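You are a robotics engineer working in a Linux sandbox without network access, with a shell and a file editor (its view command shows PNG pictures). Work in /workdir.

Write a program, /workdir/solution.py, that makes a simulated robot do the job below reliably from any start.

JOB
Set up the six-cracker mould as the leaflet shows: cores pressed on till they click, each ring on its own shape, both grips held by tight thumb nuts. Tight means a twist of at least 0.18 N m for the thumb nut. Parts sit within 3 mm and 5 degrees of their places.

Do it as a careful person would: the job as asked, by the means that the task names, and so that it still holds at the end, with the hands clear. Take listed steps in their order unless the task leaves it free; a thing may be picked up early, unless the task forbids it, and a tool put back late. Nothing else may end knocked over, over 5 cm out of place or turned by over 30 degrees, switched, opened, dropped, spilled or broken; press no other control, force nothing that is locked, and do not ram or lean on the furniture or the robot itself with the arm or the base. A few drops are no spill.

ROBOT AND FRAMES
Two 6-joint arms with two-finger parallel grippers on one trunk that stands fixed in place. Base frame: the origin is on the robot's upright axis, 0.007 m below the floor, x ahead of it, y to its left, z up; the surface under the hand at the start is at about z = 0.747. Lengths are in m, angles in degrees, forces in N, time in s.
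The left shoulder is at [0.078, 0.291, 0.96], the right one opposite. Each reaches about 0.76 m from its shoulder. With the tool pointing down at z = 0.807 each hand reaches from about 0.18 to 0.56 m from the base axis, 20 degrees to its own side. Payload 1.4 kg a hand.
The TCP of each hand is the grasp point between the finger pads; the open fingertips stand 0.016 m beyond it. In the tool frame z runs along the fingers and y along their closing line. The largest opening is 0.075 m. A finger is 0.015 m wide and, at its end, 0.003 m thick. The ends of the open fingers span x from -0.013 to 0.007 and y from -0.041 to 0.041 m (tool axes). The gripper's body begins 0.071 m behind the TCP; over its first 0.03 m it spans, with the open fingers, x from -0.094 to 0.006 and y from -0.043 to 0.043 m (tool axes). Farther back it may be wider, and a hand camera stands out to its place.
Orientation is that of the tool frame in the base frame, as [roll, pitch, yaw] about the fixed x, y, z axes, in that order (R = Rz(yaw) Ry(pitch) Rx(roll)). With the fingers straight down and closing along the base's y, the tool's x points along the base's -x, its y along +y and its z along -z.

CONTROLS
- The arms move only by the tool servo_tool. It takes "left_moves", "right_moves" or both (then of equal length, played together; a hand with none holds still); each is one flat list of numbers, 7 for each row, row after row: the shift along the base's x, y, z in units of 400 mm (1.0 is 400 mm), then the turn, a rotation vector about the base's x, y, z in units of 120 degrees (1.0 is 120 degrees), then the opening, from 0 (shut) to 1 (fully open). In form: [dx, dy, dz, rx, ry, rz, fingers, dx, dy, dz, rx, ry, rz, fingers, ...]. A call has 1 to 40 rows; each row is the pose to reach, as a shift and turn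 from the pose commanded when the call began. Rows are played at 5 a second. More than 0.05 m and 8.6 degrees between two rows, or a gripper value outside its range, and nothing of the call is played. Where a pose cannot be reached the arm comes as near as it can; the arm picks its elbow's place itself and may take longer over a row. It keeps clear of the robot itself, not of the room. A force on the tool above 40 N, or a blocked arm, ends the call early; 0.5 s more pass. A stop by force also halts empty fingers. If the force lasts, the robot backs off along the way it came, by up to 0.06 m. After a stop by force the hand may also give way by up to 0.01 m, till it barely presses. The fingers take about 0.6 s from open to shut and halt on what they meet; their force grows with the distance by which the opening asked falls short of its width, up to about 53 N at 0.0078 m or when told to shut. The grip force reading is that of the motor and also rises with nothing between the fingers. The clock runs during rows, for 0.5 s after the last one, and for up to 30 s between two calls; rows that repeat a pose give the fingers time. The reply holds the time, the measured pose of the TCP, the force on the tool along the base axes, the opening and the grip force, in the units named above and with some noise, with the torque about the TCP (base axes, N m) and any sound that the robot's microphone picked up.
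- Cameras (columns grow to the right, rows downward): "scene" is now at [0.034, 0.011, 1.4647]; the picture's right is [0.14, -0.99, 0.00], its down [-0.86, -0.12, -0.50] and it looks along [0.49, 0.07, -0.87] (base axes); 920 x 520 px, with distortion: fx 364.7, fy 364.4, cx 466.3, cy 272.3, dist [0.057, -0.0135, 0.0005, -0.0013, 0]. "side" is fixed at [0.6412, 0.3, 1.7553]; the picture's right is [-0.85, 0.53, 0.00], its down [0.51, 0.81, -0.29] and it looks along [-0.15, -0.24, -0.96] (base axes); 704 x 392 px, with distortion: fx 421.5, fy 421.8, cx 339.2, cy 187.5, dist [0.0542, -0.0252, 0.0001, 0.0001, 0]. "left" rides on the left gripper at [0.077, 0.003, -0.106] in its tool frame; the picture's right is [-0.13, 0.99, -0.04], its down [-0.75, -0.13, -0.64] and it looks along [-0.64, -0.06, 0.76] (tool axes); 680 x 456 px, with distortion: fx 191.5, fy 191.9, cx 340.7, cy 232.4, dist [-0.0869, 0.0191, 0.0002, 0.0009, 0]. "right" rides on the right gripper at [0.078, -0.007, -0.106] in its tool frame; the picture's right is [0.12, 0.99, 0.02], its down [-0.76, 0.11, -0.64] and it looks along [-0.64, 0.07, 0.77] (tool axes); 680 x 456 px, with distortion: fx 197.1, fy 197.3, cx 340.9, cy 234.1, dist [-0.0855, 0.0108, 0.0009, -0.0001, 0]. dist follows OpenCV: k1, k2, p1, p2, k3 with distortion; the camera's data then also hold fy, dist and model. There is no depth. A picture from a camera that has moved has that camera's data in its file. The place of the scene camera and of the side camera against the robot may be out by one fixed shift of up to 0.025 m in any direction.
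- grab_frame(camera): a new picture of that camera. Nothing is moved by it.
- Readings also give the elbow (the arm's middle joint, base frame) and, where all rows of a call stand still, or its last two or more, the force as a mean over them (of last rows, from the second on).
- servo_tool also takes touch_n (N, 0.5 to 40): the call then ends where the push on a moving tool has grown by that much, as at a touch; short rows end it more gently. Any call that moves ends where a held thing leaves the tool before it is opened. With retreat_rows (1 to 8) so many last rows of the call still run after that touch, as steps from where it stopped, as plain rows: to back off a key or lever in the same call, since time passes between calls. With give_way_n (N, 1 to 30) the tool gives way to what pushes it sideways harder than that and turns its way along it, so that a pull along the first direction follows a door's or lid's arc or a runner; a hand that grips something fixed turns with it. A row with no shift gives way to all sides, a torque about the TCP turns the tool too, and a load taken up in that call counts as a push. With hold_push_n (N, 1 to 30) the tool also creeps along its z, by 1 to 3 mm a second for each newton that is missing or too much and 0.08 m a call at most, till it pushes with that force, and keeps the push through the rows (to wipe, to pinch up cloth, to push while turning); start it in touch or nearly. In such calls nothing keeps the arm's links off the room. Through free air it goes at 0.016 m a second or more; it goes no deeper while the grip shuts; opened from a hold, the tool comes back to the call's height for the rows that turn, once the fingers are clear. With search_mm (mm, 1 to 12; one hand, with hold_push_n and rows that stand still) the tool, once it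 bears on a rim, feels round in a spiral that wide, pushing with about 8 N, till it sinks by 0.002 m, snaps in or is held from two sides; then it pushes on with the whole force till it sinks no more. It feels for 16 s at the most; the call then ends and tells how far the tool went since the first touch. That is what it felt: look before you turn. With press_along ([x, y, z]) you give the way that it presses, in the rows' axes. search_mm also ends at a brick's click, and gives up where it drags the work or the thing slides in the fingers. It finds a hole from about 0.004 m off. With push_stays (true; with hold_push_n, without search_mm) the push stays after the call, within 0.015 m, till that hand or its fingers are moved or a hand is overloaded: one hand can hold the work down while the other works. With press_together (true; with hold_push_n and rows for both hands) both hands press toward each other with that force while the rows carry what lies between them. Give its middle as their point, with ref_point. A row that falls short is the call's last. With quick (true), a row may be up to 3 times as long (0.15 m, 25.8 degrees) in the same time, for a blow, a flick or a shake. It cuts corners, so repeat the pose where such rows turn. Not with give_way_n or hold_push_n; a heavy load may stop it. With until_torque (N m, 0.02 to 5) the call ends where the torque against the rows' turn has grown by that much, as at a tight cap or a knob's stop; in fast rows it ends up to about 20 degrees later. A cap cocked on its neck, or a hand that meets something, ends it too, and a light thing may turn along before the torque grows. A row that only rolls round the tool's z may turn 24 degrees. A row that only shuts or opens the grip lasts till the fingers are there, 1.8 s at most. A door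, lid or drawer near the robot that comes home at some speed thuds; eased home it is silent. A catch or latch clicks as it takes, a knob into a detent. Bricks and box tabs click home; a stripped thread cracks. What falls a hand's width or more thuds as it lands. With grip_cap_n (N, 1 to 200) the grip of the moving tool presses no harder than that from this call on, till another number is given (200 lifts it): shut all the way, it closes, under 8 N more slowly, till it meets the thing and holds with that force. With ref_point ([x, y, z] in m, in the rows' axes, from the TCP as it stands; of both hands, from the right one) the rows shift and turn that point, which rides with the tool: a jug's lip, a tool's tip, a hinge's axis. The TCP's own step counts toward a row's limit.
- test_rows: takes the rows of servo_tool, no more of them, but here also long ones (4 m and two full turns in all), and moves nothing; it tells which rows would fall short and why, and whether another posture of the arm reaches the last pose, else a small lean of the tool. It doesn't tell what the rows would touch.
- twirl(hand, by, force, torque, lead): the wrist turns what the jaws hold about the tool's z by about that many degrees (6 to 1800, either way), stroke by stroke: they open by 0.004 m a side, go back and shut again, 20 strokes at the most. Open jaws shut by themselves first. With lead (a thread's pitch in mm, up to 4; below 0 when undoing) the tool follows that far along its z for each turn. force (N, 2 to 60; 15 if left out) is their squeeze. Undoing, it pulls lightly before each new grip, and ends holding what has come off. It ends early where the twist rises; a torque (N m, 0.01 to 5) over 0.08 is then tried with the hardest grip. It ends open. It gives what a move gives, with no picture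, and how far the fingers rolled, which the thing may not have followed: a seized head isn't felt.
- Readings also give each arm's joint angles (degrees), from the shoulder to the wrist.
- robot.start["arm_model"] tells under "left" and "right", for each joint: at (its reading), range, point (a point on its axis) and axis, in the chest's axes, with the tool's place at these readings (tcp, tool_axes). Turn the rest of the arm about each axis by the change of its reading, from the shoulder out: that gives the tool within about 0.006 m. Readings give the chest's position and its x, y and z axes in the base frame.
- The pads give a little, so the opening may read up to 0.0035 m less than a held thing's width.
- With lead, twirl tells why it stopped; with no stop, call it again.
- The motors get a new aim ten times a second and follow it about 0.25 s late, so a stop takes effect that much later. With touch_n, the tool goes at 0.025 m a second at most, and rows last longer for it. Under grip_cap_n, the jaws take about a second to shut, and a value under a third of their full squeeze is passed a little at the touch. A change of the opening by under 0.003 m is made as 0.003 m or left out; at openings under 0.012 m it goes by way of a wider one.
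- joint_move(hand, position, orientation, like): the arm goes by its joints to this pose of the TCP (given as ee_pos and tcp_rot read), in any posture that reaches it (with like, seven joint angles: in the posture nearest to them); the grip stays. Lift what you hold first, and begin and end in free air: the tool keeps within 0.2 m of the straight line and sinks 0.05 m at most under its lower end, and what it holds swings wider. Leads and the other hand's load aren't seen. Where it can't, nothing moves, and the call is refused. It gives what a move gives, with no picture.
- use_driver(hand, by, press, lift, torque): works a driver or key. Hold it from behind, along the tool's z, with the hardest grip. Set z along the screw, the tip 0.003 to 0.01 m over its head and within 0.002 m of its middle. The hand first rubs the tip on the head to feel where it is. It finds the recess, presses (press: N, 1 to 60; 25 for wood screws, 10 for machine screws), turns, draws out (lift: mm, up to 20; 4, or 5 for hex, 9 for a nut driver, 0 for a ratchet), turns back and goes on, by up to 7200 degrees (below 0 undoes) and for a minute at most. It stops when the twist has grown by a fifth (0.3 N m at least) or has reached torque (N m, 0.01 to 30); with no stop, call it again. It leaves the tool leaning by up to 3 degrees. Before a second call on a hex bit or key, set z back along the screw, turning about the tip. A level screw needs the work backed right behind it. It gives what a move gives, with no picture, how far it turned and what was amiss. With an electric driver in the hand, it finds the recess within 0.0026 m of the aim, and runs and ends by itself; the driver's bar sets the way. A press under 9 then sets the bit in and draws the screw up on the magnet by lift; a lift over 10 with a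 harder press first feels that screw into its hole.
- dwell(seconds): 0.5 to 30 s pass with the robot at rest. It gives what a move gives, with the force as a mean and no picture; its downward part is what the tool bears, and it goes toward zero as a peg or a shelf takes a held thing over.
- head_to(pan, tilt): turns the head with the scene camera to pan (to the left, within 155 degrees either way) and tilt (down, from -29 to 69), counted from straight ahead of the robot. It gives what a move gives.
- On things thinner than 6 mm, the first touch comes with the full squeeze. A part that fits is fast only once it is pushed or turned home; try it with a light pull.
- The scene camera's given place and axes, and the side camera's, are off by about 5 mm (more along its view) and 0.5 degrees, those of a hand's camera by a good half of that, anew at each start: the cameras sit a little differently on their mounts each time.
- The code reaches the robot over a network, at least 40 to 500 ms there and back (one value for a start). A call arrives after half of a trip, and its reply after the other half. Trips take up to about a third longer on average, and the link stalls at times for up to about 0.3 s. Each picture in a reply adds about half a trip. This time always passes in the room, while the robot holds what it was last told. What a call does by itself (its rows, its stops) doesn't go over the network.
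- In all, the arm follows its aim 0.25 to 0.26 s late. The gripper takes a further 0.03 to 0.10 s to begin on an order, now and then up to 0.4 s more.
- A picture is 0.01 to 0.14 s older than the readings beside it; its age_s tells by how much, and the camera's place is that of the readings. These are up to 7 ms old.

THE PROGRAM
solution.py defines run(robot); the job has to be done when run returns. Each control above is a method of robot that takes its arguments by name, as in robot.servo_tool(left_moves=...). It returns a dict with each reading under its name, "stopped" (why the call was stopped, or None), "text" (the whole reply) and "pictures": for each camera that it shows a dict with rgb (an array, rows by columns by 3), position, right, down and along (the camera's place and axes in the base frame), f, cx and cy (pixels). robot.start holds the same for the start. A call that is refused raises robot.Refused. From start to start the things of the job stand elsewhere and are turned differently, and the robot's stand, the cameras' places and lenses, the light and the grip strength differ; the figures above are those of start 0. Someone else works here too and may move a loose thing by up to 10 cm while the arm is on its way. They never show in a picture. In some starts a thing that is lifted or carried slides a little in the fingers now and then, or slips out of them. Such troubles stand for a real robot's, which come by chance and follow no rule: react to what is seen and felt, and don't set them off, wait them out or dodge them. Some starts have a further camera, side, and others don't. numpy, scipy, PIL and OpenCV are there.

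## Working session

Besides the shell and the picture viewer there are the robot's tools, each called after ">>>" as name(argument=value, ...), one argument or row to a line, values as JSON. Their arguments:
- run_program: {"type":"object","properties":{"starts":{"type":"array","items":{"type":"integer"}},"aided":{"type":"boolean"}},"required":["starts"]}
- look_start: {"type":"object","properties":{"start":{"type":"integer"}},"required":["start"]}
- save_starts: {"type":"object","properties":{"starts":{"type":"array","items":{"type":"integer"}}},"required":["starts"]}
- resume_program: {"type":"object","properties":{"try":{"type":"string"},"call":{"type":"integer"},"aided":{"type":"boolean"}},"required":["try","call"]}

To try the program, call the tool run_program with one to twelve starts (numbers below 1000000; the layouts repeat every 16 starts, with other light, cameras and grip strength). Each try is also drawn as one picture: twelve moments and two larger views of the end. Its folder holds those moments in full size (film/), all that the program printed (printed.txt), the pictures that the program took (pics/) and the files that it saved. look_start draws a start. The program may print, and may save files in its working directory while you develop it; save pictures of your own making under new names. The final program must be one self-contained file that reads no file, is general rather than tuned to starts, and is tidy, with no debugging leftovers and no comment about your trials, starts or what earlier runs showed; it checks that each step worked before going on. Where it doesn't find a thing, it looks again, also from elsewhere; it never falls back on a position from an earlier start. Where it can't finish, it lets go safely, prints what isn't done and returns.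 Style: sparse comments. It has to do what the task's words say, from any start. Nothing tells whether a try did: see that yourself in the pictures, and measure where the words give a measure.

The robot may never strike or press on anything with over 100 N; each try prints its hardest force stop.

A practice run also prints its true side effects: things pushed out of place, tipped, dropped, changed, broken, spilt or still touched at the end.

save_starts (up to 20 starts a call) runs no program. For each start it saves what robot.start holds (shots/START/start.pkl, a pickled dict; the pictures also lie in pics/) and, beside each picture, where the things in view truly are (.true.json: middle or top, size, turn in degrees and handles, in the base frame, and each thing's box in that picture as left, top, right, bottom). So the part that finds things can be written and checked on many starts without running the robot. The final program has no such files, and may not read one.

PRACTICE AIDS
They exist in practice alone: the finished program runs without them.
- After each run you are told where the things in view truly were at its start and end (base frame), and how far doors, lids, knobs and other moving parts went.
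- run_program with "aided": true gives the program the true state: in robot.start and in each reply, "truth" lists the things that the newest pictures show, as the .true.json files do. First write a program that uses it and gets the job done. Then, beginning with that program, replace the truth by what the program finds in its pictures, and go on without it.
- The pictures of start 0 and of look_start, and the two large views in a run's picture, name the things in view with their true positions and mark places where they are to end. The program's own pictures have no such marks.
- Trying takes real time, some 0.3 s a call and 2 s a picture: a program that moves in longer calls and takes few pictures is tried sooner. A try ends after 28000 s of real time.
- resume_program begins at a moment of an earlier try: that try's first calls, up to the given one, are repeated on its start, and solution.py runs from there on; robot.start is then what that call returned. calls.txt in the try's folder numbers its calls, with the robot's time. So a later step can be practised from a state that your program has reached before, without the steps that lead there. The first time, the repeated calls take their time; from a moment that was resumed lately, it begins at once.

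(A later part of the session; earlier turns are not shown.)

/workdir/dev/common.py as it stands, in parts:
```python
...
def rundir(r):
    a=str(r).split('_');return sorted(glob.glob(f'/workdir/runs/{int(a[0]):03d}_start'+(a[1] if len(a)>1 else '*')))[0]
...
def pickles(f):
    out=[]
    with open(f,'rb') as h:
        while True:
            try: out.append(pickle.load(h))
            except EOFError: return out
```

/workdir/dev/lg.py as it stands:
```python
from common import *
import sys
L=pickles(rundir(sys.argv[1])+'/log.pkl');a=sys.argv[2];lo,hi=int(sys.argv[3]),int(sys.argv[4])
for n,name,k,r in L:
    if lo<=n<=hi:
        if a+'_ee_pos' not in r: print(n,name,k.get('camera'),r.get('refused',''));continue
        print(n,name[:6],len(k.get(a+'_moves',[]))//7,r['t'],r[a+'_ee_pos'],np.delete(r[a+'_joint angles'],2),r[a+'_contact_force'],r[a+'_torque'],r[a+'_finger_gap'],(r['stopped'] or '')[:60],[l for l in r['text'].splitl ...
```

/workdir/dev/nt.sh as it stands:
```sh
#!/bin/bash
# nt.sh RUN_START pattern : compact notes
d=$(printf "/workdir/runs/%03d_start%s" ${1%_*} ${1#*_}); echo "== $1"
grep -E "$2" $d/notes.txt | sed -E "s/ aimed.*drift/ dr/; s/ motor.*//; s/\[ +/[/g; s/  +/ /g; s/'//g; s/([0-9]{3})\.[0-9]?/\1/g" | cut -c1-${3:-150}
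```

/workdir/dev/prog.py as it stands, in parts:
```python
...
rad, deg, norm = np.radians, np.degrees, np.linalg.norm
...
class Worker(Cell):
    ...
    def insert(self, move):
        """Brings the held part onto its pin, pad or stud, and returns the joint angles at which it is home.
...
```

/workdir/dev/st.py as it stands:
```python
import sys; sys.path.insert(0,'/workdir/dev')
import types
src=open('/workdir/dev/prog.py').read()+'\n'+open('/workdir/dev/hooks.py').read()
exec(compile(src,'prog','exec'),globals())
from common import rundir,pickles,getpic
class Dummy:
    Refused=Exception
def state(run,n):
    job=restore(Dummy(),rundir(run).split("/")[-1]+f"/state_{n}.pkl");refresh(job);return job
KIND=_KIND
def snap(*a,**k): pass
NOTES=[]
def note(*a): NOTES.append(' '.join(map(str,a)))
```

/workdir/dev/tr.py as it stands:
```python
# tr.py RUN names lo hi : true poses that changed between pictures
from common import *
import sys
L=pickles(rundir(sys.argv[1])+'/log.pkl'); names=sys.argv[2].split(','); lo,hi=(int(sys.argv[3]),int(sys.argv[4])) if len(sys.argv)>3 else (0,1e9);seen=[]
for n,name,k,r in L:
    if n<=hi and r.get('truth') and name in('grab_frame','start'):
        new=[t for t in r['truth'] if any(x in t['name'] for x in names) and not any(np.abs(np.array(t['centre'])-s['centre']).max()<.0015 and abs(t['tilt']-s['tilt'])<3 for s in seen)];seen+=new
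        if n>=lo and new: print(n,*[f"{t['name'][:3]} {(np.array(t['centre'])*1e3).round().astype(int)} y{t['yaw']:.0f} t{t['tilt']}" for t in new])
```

View /workdir/dev/t.png

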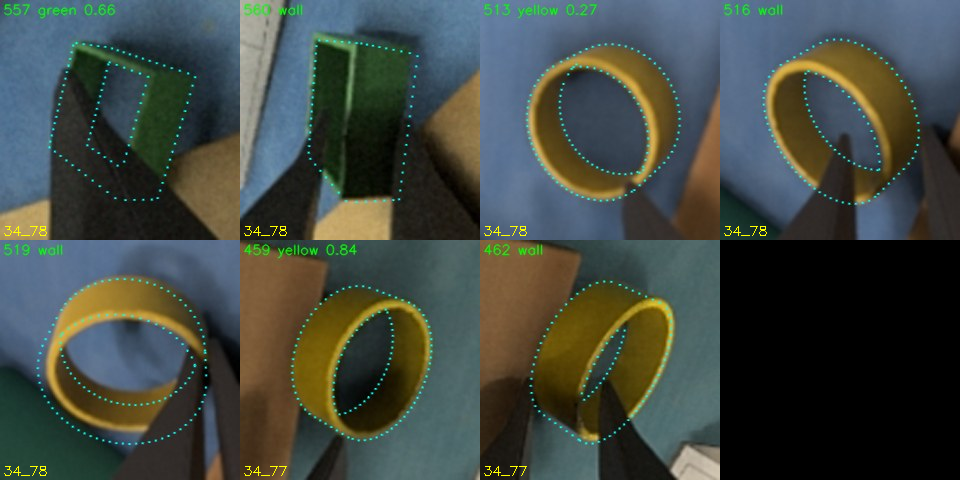

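```bash
cd /workdir; cat runs/034_*/notes.txt | grep '  landed' | python3 -c "
import sys,re,numpy as np
A=np.array([[float(x) for x in re.findall(r'-?\d+\.?\d*',l)] for l in sys.stdin]);print(len(A),A[:,:3].mean(0).round(1),A[:,:3].std(0).round(1))
print(A[np.linalg.norm(A[:,:3],axis=1)>3].tolist())"; bash dev/nt.sh 34_67 '.' 150 | grep -B16 -A6 'does not get to'
```

```text
369 [-0.7 -0.1  0.5] [1.8 0.9 2. ]
[[-0.3, -4.2, -2.6, 30.3], [-2.7, 1.1, 1.1, 37.3], [-2.6, 1.3, 1.3, 37.3], [0.4, 0.7, 3.4, 37.3], [-2.6, 0.3, -3.1, 37.5], [-3.0, 0.7, -3.2, 37.5], [-3.2, 1.3, -1.8, 37.5], [3.5, -0.1, -2.0, 37.5], [5.0, -1.0, -7.1, 37.5], [-4.5, 0.6, 0.5, 37.5], [4.6, 1.0, -5.0, 37.5], [-2.7, 0.3, 3.2, 74.9], [-2.8, -0.3, 2.2, 74.9], [1.6, -3.7, -2.6, 70.5], [-0.7, 1.6, 3.2, 70.5], [-2.6, 0.1, 1.6, 39.0], [-2.2, -1.1, 2.3, 39.0], [-2.0, 0.4, 2.8, 39.0], [-2.8, 0.2, 2.2, 39.0], [0.5, -2.8, -3.9, 74.8], [-2.9, 0.9, 1.9, 74.8], [-2.8, 0.7, 3.3, 37.0], [-1.2, 0.3, 5.1, 37.0], [-0.7, 0.5, 5.5, 37.0], [-2.7, -0.4, 2.1, 36.6], [-3.8, -0.0, 0.3, 36.6], [-2.0, -1.7, 1.5, 36.6], [-1.4, 0.3, 2.9, 72.3], [0.9, 1.6, 2.9, 46.3], [-1.2, 0.6, 3.7, 53.3], [-1.3, -2.0, 2.7, 44.0], [-1.0, 0.3, 4.1, 44.0], [-1.6, 1.2, 2.4, 38.7], [0.3, 0.7, -3.1, 38.7], [-2.7, 0.1, 1.4, 37.8], [-1.5, 1.0, 3.1, 37.8], [-2.7, 0.2, 1.4, 37.8], [-3.0, 0.6, 2.1, 37.8], [-2.4, 0.3, 4.6, 75.0], [-2.1, -0.2, 4.4, 71.5], [-0.5, 0.3, 3.0, 64.5], [2.3, -0.1, -3.3, 38.3], [-1.9, -0.9, -2.4, 38.3], [-3.0, -2.6, 0.5, 38.3], [0.4, -4.3, 0.5, 38.3], [-3.4, 1.2, 1.3, 38.3], [2.4, -0.8, -1.9, 38.3], [-3.2, 1.1, 0.2, 75.0], [-1.5, -0.2, 2.8, 68.0], [2.4, -1.0, -1.5, 75.0], [4.1, -0.2, -2.3, 75.0], [-3.4, -1.1, 3.0, 75.0], [5.4, 1.4, -3.8, 72.9], [-4.3, -1.0, 3.8, 72.9], [0.9, 1.1, -3.7, 72.9], [-3.7, 0.1, 0.4, 46.5], [-3.2, -0.9, 2.6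, 46.5], [-6.8, -1.4, 7.9, 46.5], [0.6, 0.6, 2.9, 46.5], [2.9, 1.5, -2.8, 37.5], [-2.2, -0.7, 4.1, 45.3], [-2.5, -0.7, 2.2, 45.3], [-4.5, 1.6, 3.7, 37.5], [-3.7, -2.6, 3.5, 37.5], [-3.4, -1.1, 2.0, 37.5], [-2.6, 0.6, 2.9, 70.6], [-1.7, 1.5, -3.1, 70.6], [-1.5, -0.4, 3.1, 70.6], [-1.6, 0.3, -4.6, 72.5], [-1.6, -1.2, -3.6, 70.6], [0.6, 0.9, 2.8, 70.6], [1.7, -0.1, -4.1, 75.0], [-2.6, 1.3, 1.1, 75.0], [-2.0, -1.6, 2.0, 55.0], [-4.2, -1.0, 0.6, 55.0], [-3.7, -0.6, 0.5, 55.0], [3.6, 0.1, -1.1, 37.4], [2.1, -0.5, -2.7, 37.4], [0.5, 0.7, 6.1, 37.4], [-3.6, -0.1, 2.8, 37.4], [4.9, 1.2, -4.9, 37.4], [-3.8, 0.7, 3.3, 37.4], [-5.9, 1.1, -2.4, 70.4], [-2.0, 0.3, 2.5, 74.8], [-2.8, -1.5, 3.8, 47.1], [-2.9, -1.2, 1.3, 38.8], [-2.7, -1.3, 2.6, 38.8], [-2.7, -0.3, 2.0, 38.8], [-3.7, 0.3, 0.8, 38.8], [-2.7, -0.1, 2.5, 38.8], [-0.5, 0.8, 3.1, 74.2], [-1.8, -0.4, 5.6, 26.3], [0.6, -1.0, 3.5, 26.3], [4.0, -0.3, -2.1, 38.3], [-2.3, -0.2, 2.7, 74.9], [2.2, 0.7, -5.5, 75.0], [-4.5, 0.0, -2.1, 75.0], [-5.1, -0.6, 2.8, 38.1], [-4.5, -1.9, 1.3, 31.1], [-5.6, -1.2, 6.3, 38.1], [-4.6, -0.7, 1.3, 38.1], [-4.4, 0.3, 1.9, 38.1], [-3.3, 0.8, 2.4, 38.1], [-0.7, -0.6, 6.0, 38.1], [-1.5, 0.5, 5.8, 38.1], [-3.8, 2.6, 0.9, 74.3], [-1.4, 1.2, 3.6, 75.0], [3.7, 2.1, -3.9, 72.3], [-3.5, -0.3, 0.9, 72.3], [1.5, 0.1, -3.1, 72.3], [-0.3, 0.5, 4.1, 74.3], [-0.3, 1.5, 3.4, 74.3], [-3.1, 0.5, -1.8, 74.3], [2.4, 3.1, -2.6, 74.3], [1.8, -0.7, 2.3, 44.2], [-4.3, 0.5, 3.4, 46.2], [-1.8, -1.9, 1.6, 46.2]]
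k 0.924 draw 0.030 board [174 303]
plate [-0. 0. -0. 0. 0. 0.8] 0.98
STATE 60 0 0 0 0
 align 3 [-1.5 1.5 0. ]
 locate core [-0.1 0.2 -0.5] tilt 90 merit 0.80
 locate core [-0.1 0. -0. ] tilt 90 merit 0.68
 hole left lying cos 0.72 dark -0.06
MOVE 66 core [317 154 753] tilt 90 cost 5.5 (left, 0, 21, None, [376, 151, 770], 0, 0)
 align 3 [0. 0. 0.]
 locate core [-0.2 -0. 0.5] tilt 90 merit 0.91
 locate core [1.9 0.7 -4.6] tilt 90 merit 0.96
 landed [-2.8 0.7 3.3] opening 37.0
 locate core [0.1 0.1 -0.4] tilt 90 merit 0.96
 landed [-1.2 0.3 5.1] opening 37.0
 locate core [0.1 -0.1 -0.2] tilt 90 merit 0.96
 landed [-0.7 0.5 5.5] opening 37.0
TROUBLE 78 the hand does not get to a core [advance, <genexpr>, deliver, take]
plate [0. -0. 0. 0. -0. -0.2] 0.98
STATE 86 0 0 0 0
 align 4 [0. 0. 0.]
 locate core [-1.6 1.3 0.6] tilt 0 merit 0.82
 hole left standing cos 0.61 dark 0.04
MOVE 90 core [363 49.4 766] tilt 0 cost 0.0 (left, 20, -35, near left core, [551, 126, 797], -22, 20)
```

```bash
cd /workdir && python3 - <<'E'
import sys; sys.path.insert(0,'dev')
from common import *
for s in (67,79,77,74,68,71):
  L=pickles(rundir(f'34_{s}')+'/log.pkl')
  for n,name,k,r in L:
    if r.get('stopped') and 'torque' not in r['stopped']: print(s,n,r['stopped'][:110])
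E
python3 dev/tr.py 34_67 core 0 120 | cut -c1-260; python3 dev/lg.py 34_67 left 69 78;  bash dev/nt.sh 34_67 'TROUBLE' 150
```

```text
67 585 stopped in row 3 (right hand): the force on the tool passed its limit at 40 N (the readings are from after the
79 939 stopped in row 2 (right hand): the held thing left the tool; the commanded pose is now the measured one
77 690 stopped in row 15 (right hand): the held thing left the tool; the commanded pose is now the measured one
71 841 stopped in row 5 (right hand): the held thing left the tool; the commanded pose is now the measured one
0 mou [367 211 760] y-32 t90 mou [319 152 751] y113 t90 mou [365  47 764] y-99 t0 mou [378  14 764] y-105 t0 mou [ 383 -100  760] y-16 t90 mou [ 407 -144  760] y12 t90
74 mou [369 211 760] y1 t90 mou [ 407 -146  760] y-74 t90
98 mou [362  47 804] y-101 t3
101 mou [554 125 804] y-84 t0
104 mou [551 125 794] y-84 t0
108 mou [553 127 794] y-84 t0
116 mou [553 125 786] y-84 t0
69 servo_ 3 98.5 [0.3234, 0.1435, 0.8217] [ 24.1  20.2 118.7  36.9  88.6  45.3] [-2.1, 1.2, 1.0] [-0.04, 0.01, -0.03] 0.037  []
70 servo_ 7 100.7 [0.3157, 0.1467, 0.7616] [ 25.6  29.3 122.2  26.8  91.7  47.9] [-1.4, 2.1, 2.4] [-0.05, 0.03, -0.01] 0.037  []
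71 grab_frame left 
72 servo_ 4 102.4 [0.3151, 0.1481, 0.7911] [ 24.5  25.7 119.3  34.5  89.6  45.7] [-0.7, -0.2, -1.7] [0.04, 0.0, 0.03] 0.037  []
73 servo_ 7 104.5 [0.3175, 0.1471, 0.763] [ 25.3  29.5 121.6  27.3  91.4  47.3] [-0.9, 2.0, 7.7] [-0.07, -0.06, -0.03] 0.037  []
74 grab_frame left 
75 servo_ 4 106.3 [0.3166, 0.1484, 0.7938] [ 24.2  25.4 119.   35.   89.4  45.1] [1.8, -1.0, -2.1] [0.05, -0.01, 0.03] 0.037  []
76 servo_ 7 108.3 [0.318, 0.1474, 0.7631] [ 25.1  29.4 121.5  27.3  91.2  47.1] [0.2, 0.6, 8.7] [-0.08, -0.15, -0.01] 0.037  []
77 grab_frame left 
78 servo_ 4 110.1 [0.3185, 0.1481, 0.7943] [ 23.9  25.6 118.7  35.   89.   45.1] [-0.4, -0.4, -1.5] [0.03, -0.07, 0.01] 0.037  []
== 34_67
TROUBLE 78 the hand does not get to a core [advance, <genexpr>, deliver, take]
TROUBLE 585 stopped in row 3 (right hand): the force on the tool passed its limit at 40 N (the readings are from after the stop); the commanded pose i
```

```bash
cd /workdir && bash dev/nt.sh 34_67 '.' 300 | grep -B7 -A3 'TROUBLE 585' | cut -c1-110,230-; python3 dev/lg.py 34_67 right 581 587; bash dev/nt.sh 34_79 '.' 130 | grep -B3 -A3 'TROUBLE 939';  python3 dev/lg.py 34_79 right 935 940;
```

```text
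 align 2 [-1.5 1.5 0. ]
 locate grip [0. -0. 0.1] tilt 0 merit 0.97
 locate grip [0.3 -0.6 1.2] tilt 0 merit 0.80
 landed [0.5 0.5 -0.3] opening 53.3
 held [1. 0. -0.4] [0. -0.3 0.2] merit 0.91 gap -0.8
 held [0.1 0. -0. ] [0. -0.1 0. ] merit 0.88 gap -0.8
 plate seen [0.3 -0.3 0.2 -0.7 -4.8 -2.7]
TROUBLE 585 stopped in row 3 (right hand): the force on the tool passed its limit at 40 N (the readings are fro]
 held [0.1 -0. 0.1] [0. 0.2 -0. ] merit 0.88 gap -0.8
 set down [-0.4 -0.3 2.2] tilt 0
plate [-0.1 -0.1 0. 0. -0. -1.2] 0.79
581 servo_ 14 923.2 [0.5883, -0.0736, 0.8585] [21.8 58.  48.2 44.8 88.  10.6] [-3.4, -1.8, 0.6] [0.0, 0.05, 0.05] 0.0325  []
582 servo_ 5 924.9 [0.5887, -0.0735, 0.83] [23.7 61.5 47.3 44.  95.7 14.9] [-0.4, -0.3, 0.7] [0.02, 0.04, 0.04] 0.0325  []
583 grab_frame right 
584 servo_ 5 926.9 [0.5903, -0.0721, 0.8217] [23.8 61.8 48.9 41.6 96.  15.1] [0.5, 0.2, 1.8] [0.02, 0.06, 0.05] 0.0325  []
585 servo_ 3 928.4 [0.592, -0.0737, 0.7951] [23.7 63.4 52.  36.8 96.1 15.1] [3.7, 2.2, 0.8] [-0.07, 0.08, -0.03] 0.0325 stopped in row 3 (right hand): the force on the tool passed  []
586 dwell 0 929.6 [0.5919, -0.0736, 0.795] [23.7 63.4 52.  36.7 96.1 15.1] [0.5, -0.2, 0.6] [-0.02, 0.03, 0.01] 0.0325  []
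587 dwell 0 930.7 [0.5919, -0.0736, 0.795] [23.7 63.4 52.  36.7 96.1 15.1] [0.0, 0.2, -0.2] [0.0, 0.01, 0.0] 0.0325  []
 stroke 925 1799 [1.1 -6.1 -2.7] twist 0.09 
 grip 929 [0.3 1.7 -1.1] 24.4 twist -0.03
 stroke 930 1884 [-3.1 0.2 -4.6] twist -0.02 stopped in row 14 
TROUBLE 939 stopped in row 2 (right hand): the held thing left the tool; the commanded pose is now the measured one [advance, tigh
plate [-0.7 -0.1 0. 0. 0. -5.4] 0.78
STATE 948 6 6 2 0
tighten right nut right 45.0 [79. -47.]
935 servo_ 2 1492.7 [0.6149, -0.14, 0.8263] [ 13.1  53.   67.8  23.6  74.8 -19.3] [-4.7, 0.1, -0.1] [-0.02, -0.06, -0.03] 0.0405  []
936 servo_ 3 1494.1 [0.6128, -0.138, 0.827] [ 13.1  53.2  67.4  24.4  73.6 -19.4] [-6.3, -0.7, -0.3] [-0.01, -0.05, -0.01] 0.0244  []
937 servo_ 2 1495.0 [0.6126, -0.1356, 0.8282] [ 13.6  52.5  68.5  23.1  75.1 -17.5] [7.1, -0.1, 0.9] [0.11, 0.22, 0.29] 0.0244  []
938 servo_ 2 1496.0 [0.6133, -0.1356, 0.8284] [ 13.9  52.2  69.1  22.1  76.9 -14.5] [5.6, 0.7, 0.0] [0.0, 0.07, 0.29] 0.0242  []
939 servo_ 2 1497.5 [0.6212, -0.1347, 0.8351] [ 14.3  51.6  69.7  19.6  79.6 -10.8] [-0.6, 0.2, 0.5] [0.02, 0.0, 0.0] 0.0 stopped in row 2 (right hand): the held thing left the tool; []
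940 dwell 0 1498.5 [0.6212, -0.1347, 0.8351] [ 14.3  51.6  69.7  19.7  79.6 -10.8] [-0.6, 0.9, -0.7] [0.03, -0.01, 0.03] 0.0  []
```

```bash
cd /workdir && bash dev/nt.sh 34_71 '.' 140 | grep -B6 -A1 'slipped\|left the tool' | head -24;  bash dev/nt.sh 34_66 '.' 140 | grep -B6  'TROUBLE 430'; python3 dev/lg.py 34_66 left 428 431; python3 dev/tr.py 34_66 round 420 440; cat runs/034_*/notes.txt | grep -A8 'MOVE [0-9]* nut' | grep -B1 -m60 'held' | grep -v '^--' | paste - - | grep landed | sed 's/  */ /g' | cut -c1-120 | head -30
```

```text
 align 1 [-1.5 1.5 0. ]
 locate nut [-0. 0. -0.] tilt 0 merit 0.86
 locate nut [2.7 1.3 -3.5] tilt 0 merit 0.61
 landed [-3.2 -0.9 2.6] opening 46.5
 locate nut [-0.3 -0.2 0.3] tilt 0 merit 0.58
 landed [0.6 0.4 0. ] opening 46.5
TROUBLE 841 stopped in row 5 (right hand): the held thing left the tool; the commanded pose is now the measured one [advance, <genexpr>, del
plate [0. 0. 0. 0. 0. 0.] 0.83
STATE 424 6 2 0 0
MOVE 424 yellow [390 652 757] tilt 0 cost 0.0 (left, 20, 42, far right yellow ring, [563, 395, 783], 8, 20)
 align 1 [-1.5 4.5 0. ]
 locate yellow [0.2 0.1 -0.3] tilt 0 merit 0.60
 locate yellow [1.6 1.2 -2.8] tilt 0 merit 0.15
 landed [-0.4 1.9 1.1] opening 75.0
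TROUBLE 430 the fingers did not close on a yellow [advance, <genexpr>, deliver, take]
428 servo_ 7 632.5 [0.3919, 0.6628, 0.7745] [-49.   49.8  81.5  27.5  84.6  -4.5] [0.8, 0.8, 1.4] [-0.01, 0.02, -0.04] 0.0749  []
429 grab_frame left 
430 servo_ 3 634.2 [0.3919, 0.6617, 0.7726] [-48.8  49.8  81.9  27.   84.9  -4.5] [-1.1, 0.1, 1.0] [0.0, -0.03, -0.02] 0.0  []
431 dwell 0 635.3 [0.3919, 0.6617, 0.7726] [-48.8  49.8  81.9  27.   84.9  -4.5] [-0.4, 0.7, 1.0] [-0.02, 0.02, -0.02] 0.0  []
429 rou [317 599 756] y148 t0
 landed [ 1.5 -1.1 0.9] opening 44.0	 held [ 0.9 -0. 1.3] [ 0. -1.1 0. ] merit 0.90 gap -1.9
 held [ 0. -0. 0.4] [ 0. -0.2 -0. ] merit 0.58 gap -1.9	 landed [ 0.1 -0.1 1.9] opening 44.0
 landed [-1.6 0. 0.7] opening 45.7	 held [1.2 0. 1.3] [ 0. -0.8 0. ] merit 0.74 gap -1.1
 held [ 0.2 -0. 0.6] [ 0. 0.5 -0. ] merit 0.62 gap -1.3	 landed [-1.6 0.4 1.2] opening 45.7
 landed [-1. -0.7 -0.3] opening 46.5	 held [ 1.1 -0. 1.1] [ 0. -0.8 0. ] merit 0.51 gap -1.2
 held [0.1 0. 0. ] [ 0. 0.7 -0. ] merit 0.49 gap -1.2	 landed [0.6 0.4 0. ] opening 46.5
TROUBLE 841 stopped in row 5 (right hand): the held thing left the tool; the commanded pose is now the measured one ['ad
 landed [ 1.5 -0.9 -0.8] opening 45.3	 held [-0.5 0. 0.3] [-0. -1.5 -0. ] merit 0.56 gap -0.5
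 held [0.4 0.1 1.7] [-0. 0.2 0. ] merit 0.22 gap -0.5	 landed [-0.9 -0.3 -0.4] opening 45.2
 landed [-0.9 -0.5 0.3] opening 45.2	 held [-0.1 0. 0.3] [-0. -0.7 0. ] merit 0.97 gap -2.0
 held [0. 0. 1.1] [-0. -0.7 0. ] merit 0.67 gap -2.0	 landed [-0.1 -0.1 -1. ] opening 45.2
 landed [-0.6 0. 2.2] opening 47.1	 held [0. 0. 0.4] [-0. -0.9 -0. ] merit 0.82 gap -1.9
 held [ 0. -0. 1.2] [-0. -1.1 -0. ] merit 0.67 gap -1.9	 landed [0.5 1.2 0.9] opening 47.1
 landed [-0.7 -0.1 -0.4] opening 46.2	 held [-1. 0. -1.3] [0. 0.6 0. ] merit 0.38 gap -1.7
 held [-0.1 0. -1.9] [-0. 0.6 0. ] merit 0.36 gap -1.7	 landed [ 1.4 -0.4 -0.3] opening 46.2
```

```bash
cd /workdir && cat dev/n2.py dev/n1b.py dev/sim.sh dev/ed.py; ls dev/ds | grep bench | tr '\n' ' '
```

```text
# logic simulator: n2.py bench:seed ...  (v = verbose)
from st import *
import st,pickle,time,io
def foot(X): return cv2.convexHull((X[:,:2]*1000).astype(np.float32))[:,0]/1000
def overlap(A,B):
    best=None
    for P in (A,B):
        e=np.roll(P,-1,0)-P;n=np.c_[e[:,1],-e[:,0]];n/=norm(n,axis=1,keepdims=True)+1e-12;n=np.vstack([n,-n])
        d=(A@n.T).max(0)-(B@n.T).min(0);i=d.argmin()
        if d[i]<=0: return None
        if best is None or d[i]<best[0]: best=(d[i],n[i])
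    return best
class Sim(Job):
    skip=0
    def __init__(s,n,seed):
        D=pickle.load(open(f'/workdir/dev/ds/bench_{n}.pkl','rb'));s.rng=r=np.random.default_rng(seed*100+n)
        Job.__init__(s,type('R',(),dict(start=D['start'],n=0,Refused=KeyError))());B=s.bench=Bench(D['plate'],D['k'])
        B.board,B.board_half,B.corner,B.clutter=D['board'],np.minimum(D['half'],[1,.325]),D['corner'],D['clutter'].astype(float).round(4);B.parts=[Part(k,B.k,T) for k,T in D['parts']]
        for p in B.parts:
            if B.inset(p.middle)>.002 and (p.lying or tilt_of(p.T)<.1): p.settle(B.board[2,3])
        s.hands=[a for a in s.arms if a.distance(B.plate[:3,3])<.8];s.origin=B.plate;s.log=[];s.when=r.integers(0,14) if seed else -1
        for a in s.arms: a.mount=pose([0.077,0,-0.106])
        for a,e in zip(s.arms,D.get('errors',[])): a.errors=e.copy()
        if seed:
            for a in s.arms if 'errors' not in D else []:
                a.errors[3:6]=rad(r.normal(0,2.6,3));a.errors[24:27]=(forward(a.side,a.q)-a.true_pose(a.q))[:3,3]
            for p in B.parts:
                if p.kind=='core':
                    R=rot_z(r.uniform(0,6.3))@rot_y(np.pi/2) if r.random()<.72 else rot_x(np.pi*(r.random()<.1))
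                    s.shift(p,0.008,R)
    def shift(s,p,d,R):
        B,old=s.bench,p.T
        for _ in range(40):
            p.T=pose(old[:3,3]+d*heading(s.rng.uniform(0,6.3)),R);ins=B.inset(p.middle);p.T[2,3]=B.level(p.middle)+(p.half_width if p.lying else p.half_height)
            if ins<-.025 or (ins<0 and B.inset(p.points).max()>0) or ins<.03 and p.kind=='grip': continue
            if not any(overlap(foot(X),foot(p.points)) for X in [o.points for o in B.loose if o is not p]+[apply(B.plate,plate_shape(B.k)[0].points)]): return
        p.T=old
    def survey(s):
        s.robot.n+=1
        if s.robot.n==s.when:
            kind=[t for t in s.bench.seats if not t.part][0].kind;c=[p for p in s.bench.loose if p.kind==kind];p=c[s.rng.integers(len(c))]
            s.shift(p,s.rng.uniform(.03,.07),rot_z(s.rng.normal(0,.5))@p.T[:3,:3]);p.verified=False
    def sweep(s): pass
    def recover(s):
        for a in s.arms: a.held=None
    def look_at(s,*a,**k): return None
    def locate(s,p,*a): p.verified=True
    def inspect(s,p): p.inspected=p.verified=True
    def take(s,m):
        T,o=s.regrasp(m);m.arm.held,m.arm.hold=m.part,inv(T)@m.part.T;m.part.verified=True
        room=Room(s.bench,m.part).clearance(T,hand_points(m.arm,o))
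        s.log.append(f"{m.part.kind[0].upper() if m.seat else m.part.kind[0]}{'r'*(m.part.kind=='grip')}{'e'*bool(m.by_ends)}{m.cost:.0f}"+(f'@{deg(m.lean):.0f}' if m.seat and m.lean>rad(41 if m.part.kind!='nut' else 31) else '')+'!'*bool(room<.0025))
    def set_down(s,arm,place):
        p=arm.held;p.T=shifted(place@arm.hold,s.rng.normal(0,.002,3));p.settle(s.bench.board[2,3]);arm.held=None
    def put_in(s,m):
        m.seat.part,m.part.seat,m.seat.done,m.arm.held=m.part,m.seat,m.seat.kind!='nut',None;m.part.T=s.bench.plate@m.seat.place
    def tighten(s,seat):
        a,l,az=Planner(s.bench,s.hands,seat.part).stroke(apply(s.bench.plate,seat.place[:3,3]+seat.part.pinch-.003*UP));seat.done=True;s.log.append(f't{deg(l):.0f}/{len(az)*7-7}')
    def fetch(s,ring):
        arm=min(s.hands,key=lambda h:h.distance(ring.middle));s.log.append(f'wall{arm.distance(ring.middle)*1e3:.0f}')
        a,b,arm.hold,place=Planner(s.bench,s.hands,ring).by_wall(arm);arm.held=ring;s.set_down(arm,place)
    def slide_plate(s,d):
        B=s.bench;s.log.append(f'slide{d*1e3:.0f}');list(s.plate_holds(d));way=B.plate[:3,0];n=int(abs(d)/.002)+1;share=.16 if d<0 else .45
        for _ in range(n):
            B.move_plate(shifted(B.plate,way*d/n));B.board=shifted(B.board,way*d/n*share)
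            for p in B.loose:
                if B.inset(p.middle)>0: p.T=shifted(p.T,way*d/n*share)
            todo=[(None,foot(apply(B.plate,plate_shape(B.k)[0].points))),('board',foot(B.board_corners()))];seen=[]
            while todo:
                o,A=todo.pop()
                for p in B.loose:
                    if p in seen or o=='board' and not (B.on_brink(p) and B.inset(p.middle)<0): continue
                    F=foot(p.points);hit=overlap(A,F)
                    if hit:
                        area,I=cv2.intersectConvexConvex((A*1000).astype(np.float32),(F*1000).astype(np.float32))
                        c=I[:,0].mean(0)/1000-p.middle[:2] if I is not None else np.zeros(2);arm=c[0]*hit[1][1]-c[1]*hit[1][0];g=(p.body.radius*.55)**2
                        lam=hit[0]/(1+arm**2/g);p.T=pose(p.middle+np.r_[lam*hit[1],0],rot_z(lam*arm/g)@p.T[:3,:3]);seen.append(p);todo.append((p,foot(p.points)))
        for p in B.loose:
            if B.inset(p.middle)<0 and p.points[:,2].min()>B.table+.005: p.T=shifted(p.T,(B.table-B.board[2,3])*UP);s.log.append('OFF-'+p.kind)
    def picture(s):
        B=s.bench;h=B.relief();im=cv2.applyColorMap(np.clip((h-B.table)/.05*255,0,255).astype(np.uint8),cv2.COLORMAP_TURBO)[::-1,::-1]
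        return np.ascontiguousarray(im[170:530,90:610])
st.save=lambda *a:None
def go(n,seed,v=False):
    t=time.time();s=Sim(n,seed);NOTES.clear();s.first=s.picture()
    try:
        with contextlib.redirect_stdout(io.StringIO()):
            s.plan_draw([t for t in s.bench.seats if t.kind!='nut']);s.assemble()
        r='ok'
    except Trouble as e: r='FAIL '+str(e)
    print(f'{n}:{seed}',r,f'{time.time()-t:.0f}s',sum(x.startswith('TROUBLE') for x in NOTES) or '',' '.join(x for x in s.log if not (len(x)<4 and x[0].isupper() and x[-1] in '012')),flush=True)
    if v: print('\n'.join(x[:170] for x in NOTES[-v:]))
    return s
if __name__=='__main__':
    st.MOST_SETBACKS=3;v=[int(a[1:]) for a in sys.argv[1:] if a[0]=='v'];S=[go(*map(int,a.split(':')),v and v[0]) for a in sys.argv[1:] if ':' in a]
    if v: cv2.imwrite('/workdir/dev/t.png',np.vstack([np.hstack([s.first,s.picture()]) for s in S[:4]]))
# benches from first real state of runs -> dev/ds/bench_RUN.pkl
from st import *
import pickle,glob,os
for r in sys.argv[1:]:
    d=rundir(r);n=min(int(f.split('_')[-1][:-4]) for f in glob.glob(d+'/state_*.pkl'));j=state(r,n);B=j.bench;S=pickle.load(open(d+'/log.pkl','rb'))[3];s=int(r.split('_')[1])
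    miss={k:B.missing(k) for k in COUNTS if B.missing(k)}
    pickle.dump(dict(k=B.k,plate=B.plate,board=B.board,half=B.board_half,corner=B.corner,clutter=B.clutter.astype(np.float32),parts=[(p.kind,p.T) for p in B.parts],start=S,errors=[a.errors for a in j.arms]),open(f'/workdir/dev/ds/bench_{100+s}.pkl','wb'))
    print(r,100+s,'L',s%16,miss,mm(B.board_half))
# sim.sh "benches" "seeds"
export OMP_NUM_THREADS=1; cd /workdir; A=(); B=(); i=0
for s in $2; do for b in $1; do if ((i++%2)); then A+=($b:$s); else B+=($b:$s); fi; done; done
python3 dev/n2.py ${A[@]} > /tmp/a.txt 2>&1 & python3 dev/n2.py ${B[@]} > /tmp/b.txt 2>&1; wait; cat /tmp/a.txt /tmp/b.txt | sort -n > /tmp/sim.txt
def sub(f,a,b,n=1):
    f='/workdir/dev/src/'+f+'.py'; s=open(f).read(); assert a in s,(f,a); assert n!=1 or s.count(a)==1,('many',f,a); open(f,'w').write(s.replace(a,b))
def between(f,a,z,b):
    f='/workdir/dev/src/'+f+'.py'; s=open(f).read(); i=s.index(a); j=s.index(z,i) if z else len(s); open(f,'w').write(s[:i]+b+s[j:])
bench_0.pkl bench_1.pkl bench_10.pkl bench_100.pkl bench_101.pkl bench_102.pkl bench_104.pkl bench_105.pkl bench_106.pkl bench_108.pkl bench_11.pkl bench_111.pkl bench_112.pkl bench_113.pkl bench_116.pkl bench_118.pkl bench_119.pkl bench_12.pkl bench_120.pkl bench_121.pkl bench_129.pkl bench_13.pkl bench_133.pkl bench_134.pkl bench_135.pkl bench_137.pkl bench_14.pkl bench_140.pkl bench_143.pkl bench_146.pkl bench_147.pkl bench_15.pkl bench_16.pkl bench_17.pkl bench_19.pkl bench_2.pkl bench_20.pkl bench_21.pkl bench_22.pkl bench_23.pkl bench_24.pkl bench_25.pkl bench_26.pkl bench_27.pkl bench_28.pkl bench_29.pkl bench_3.pkl bench_30.pkl bench_31.pkl bench_4.pkl bench_5.pkl bench_6.pkl bench_7.pkl bench_8.pkl bench_9.pkl 
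```

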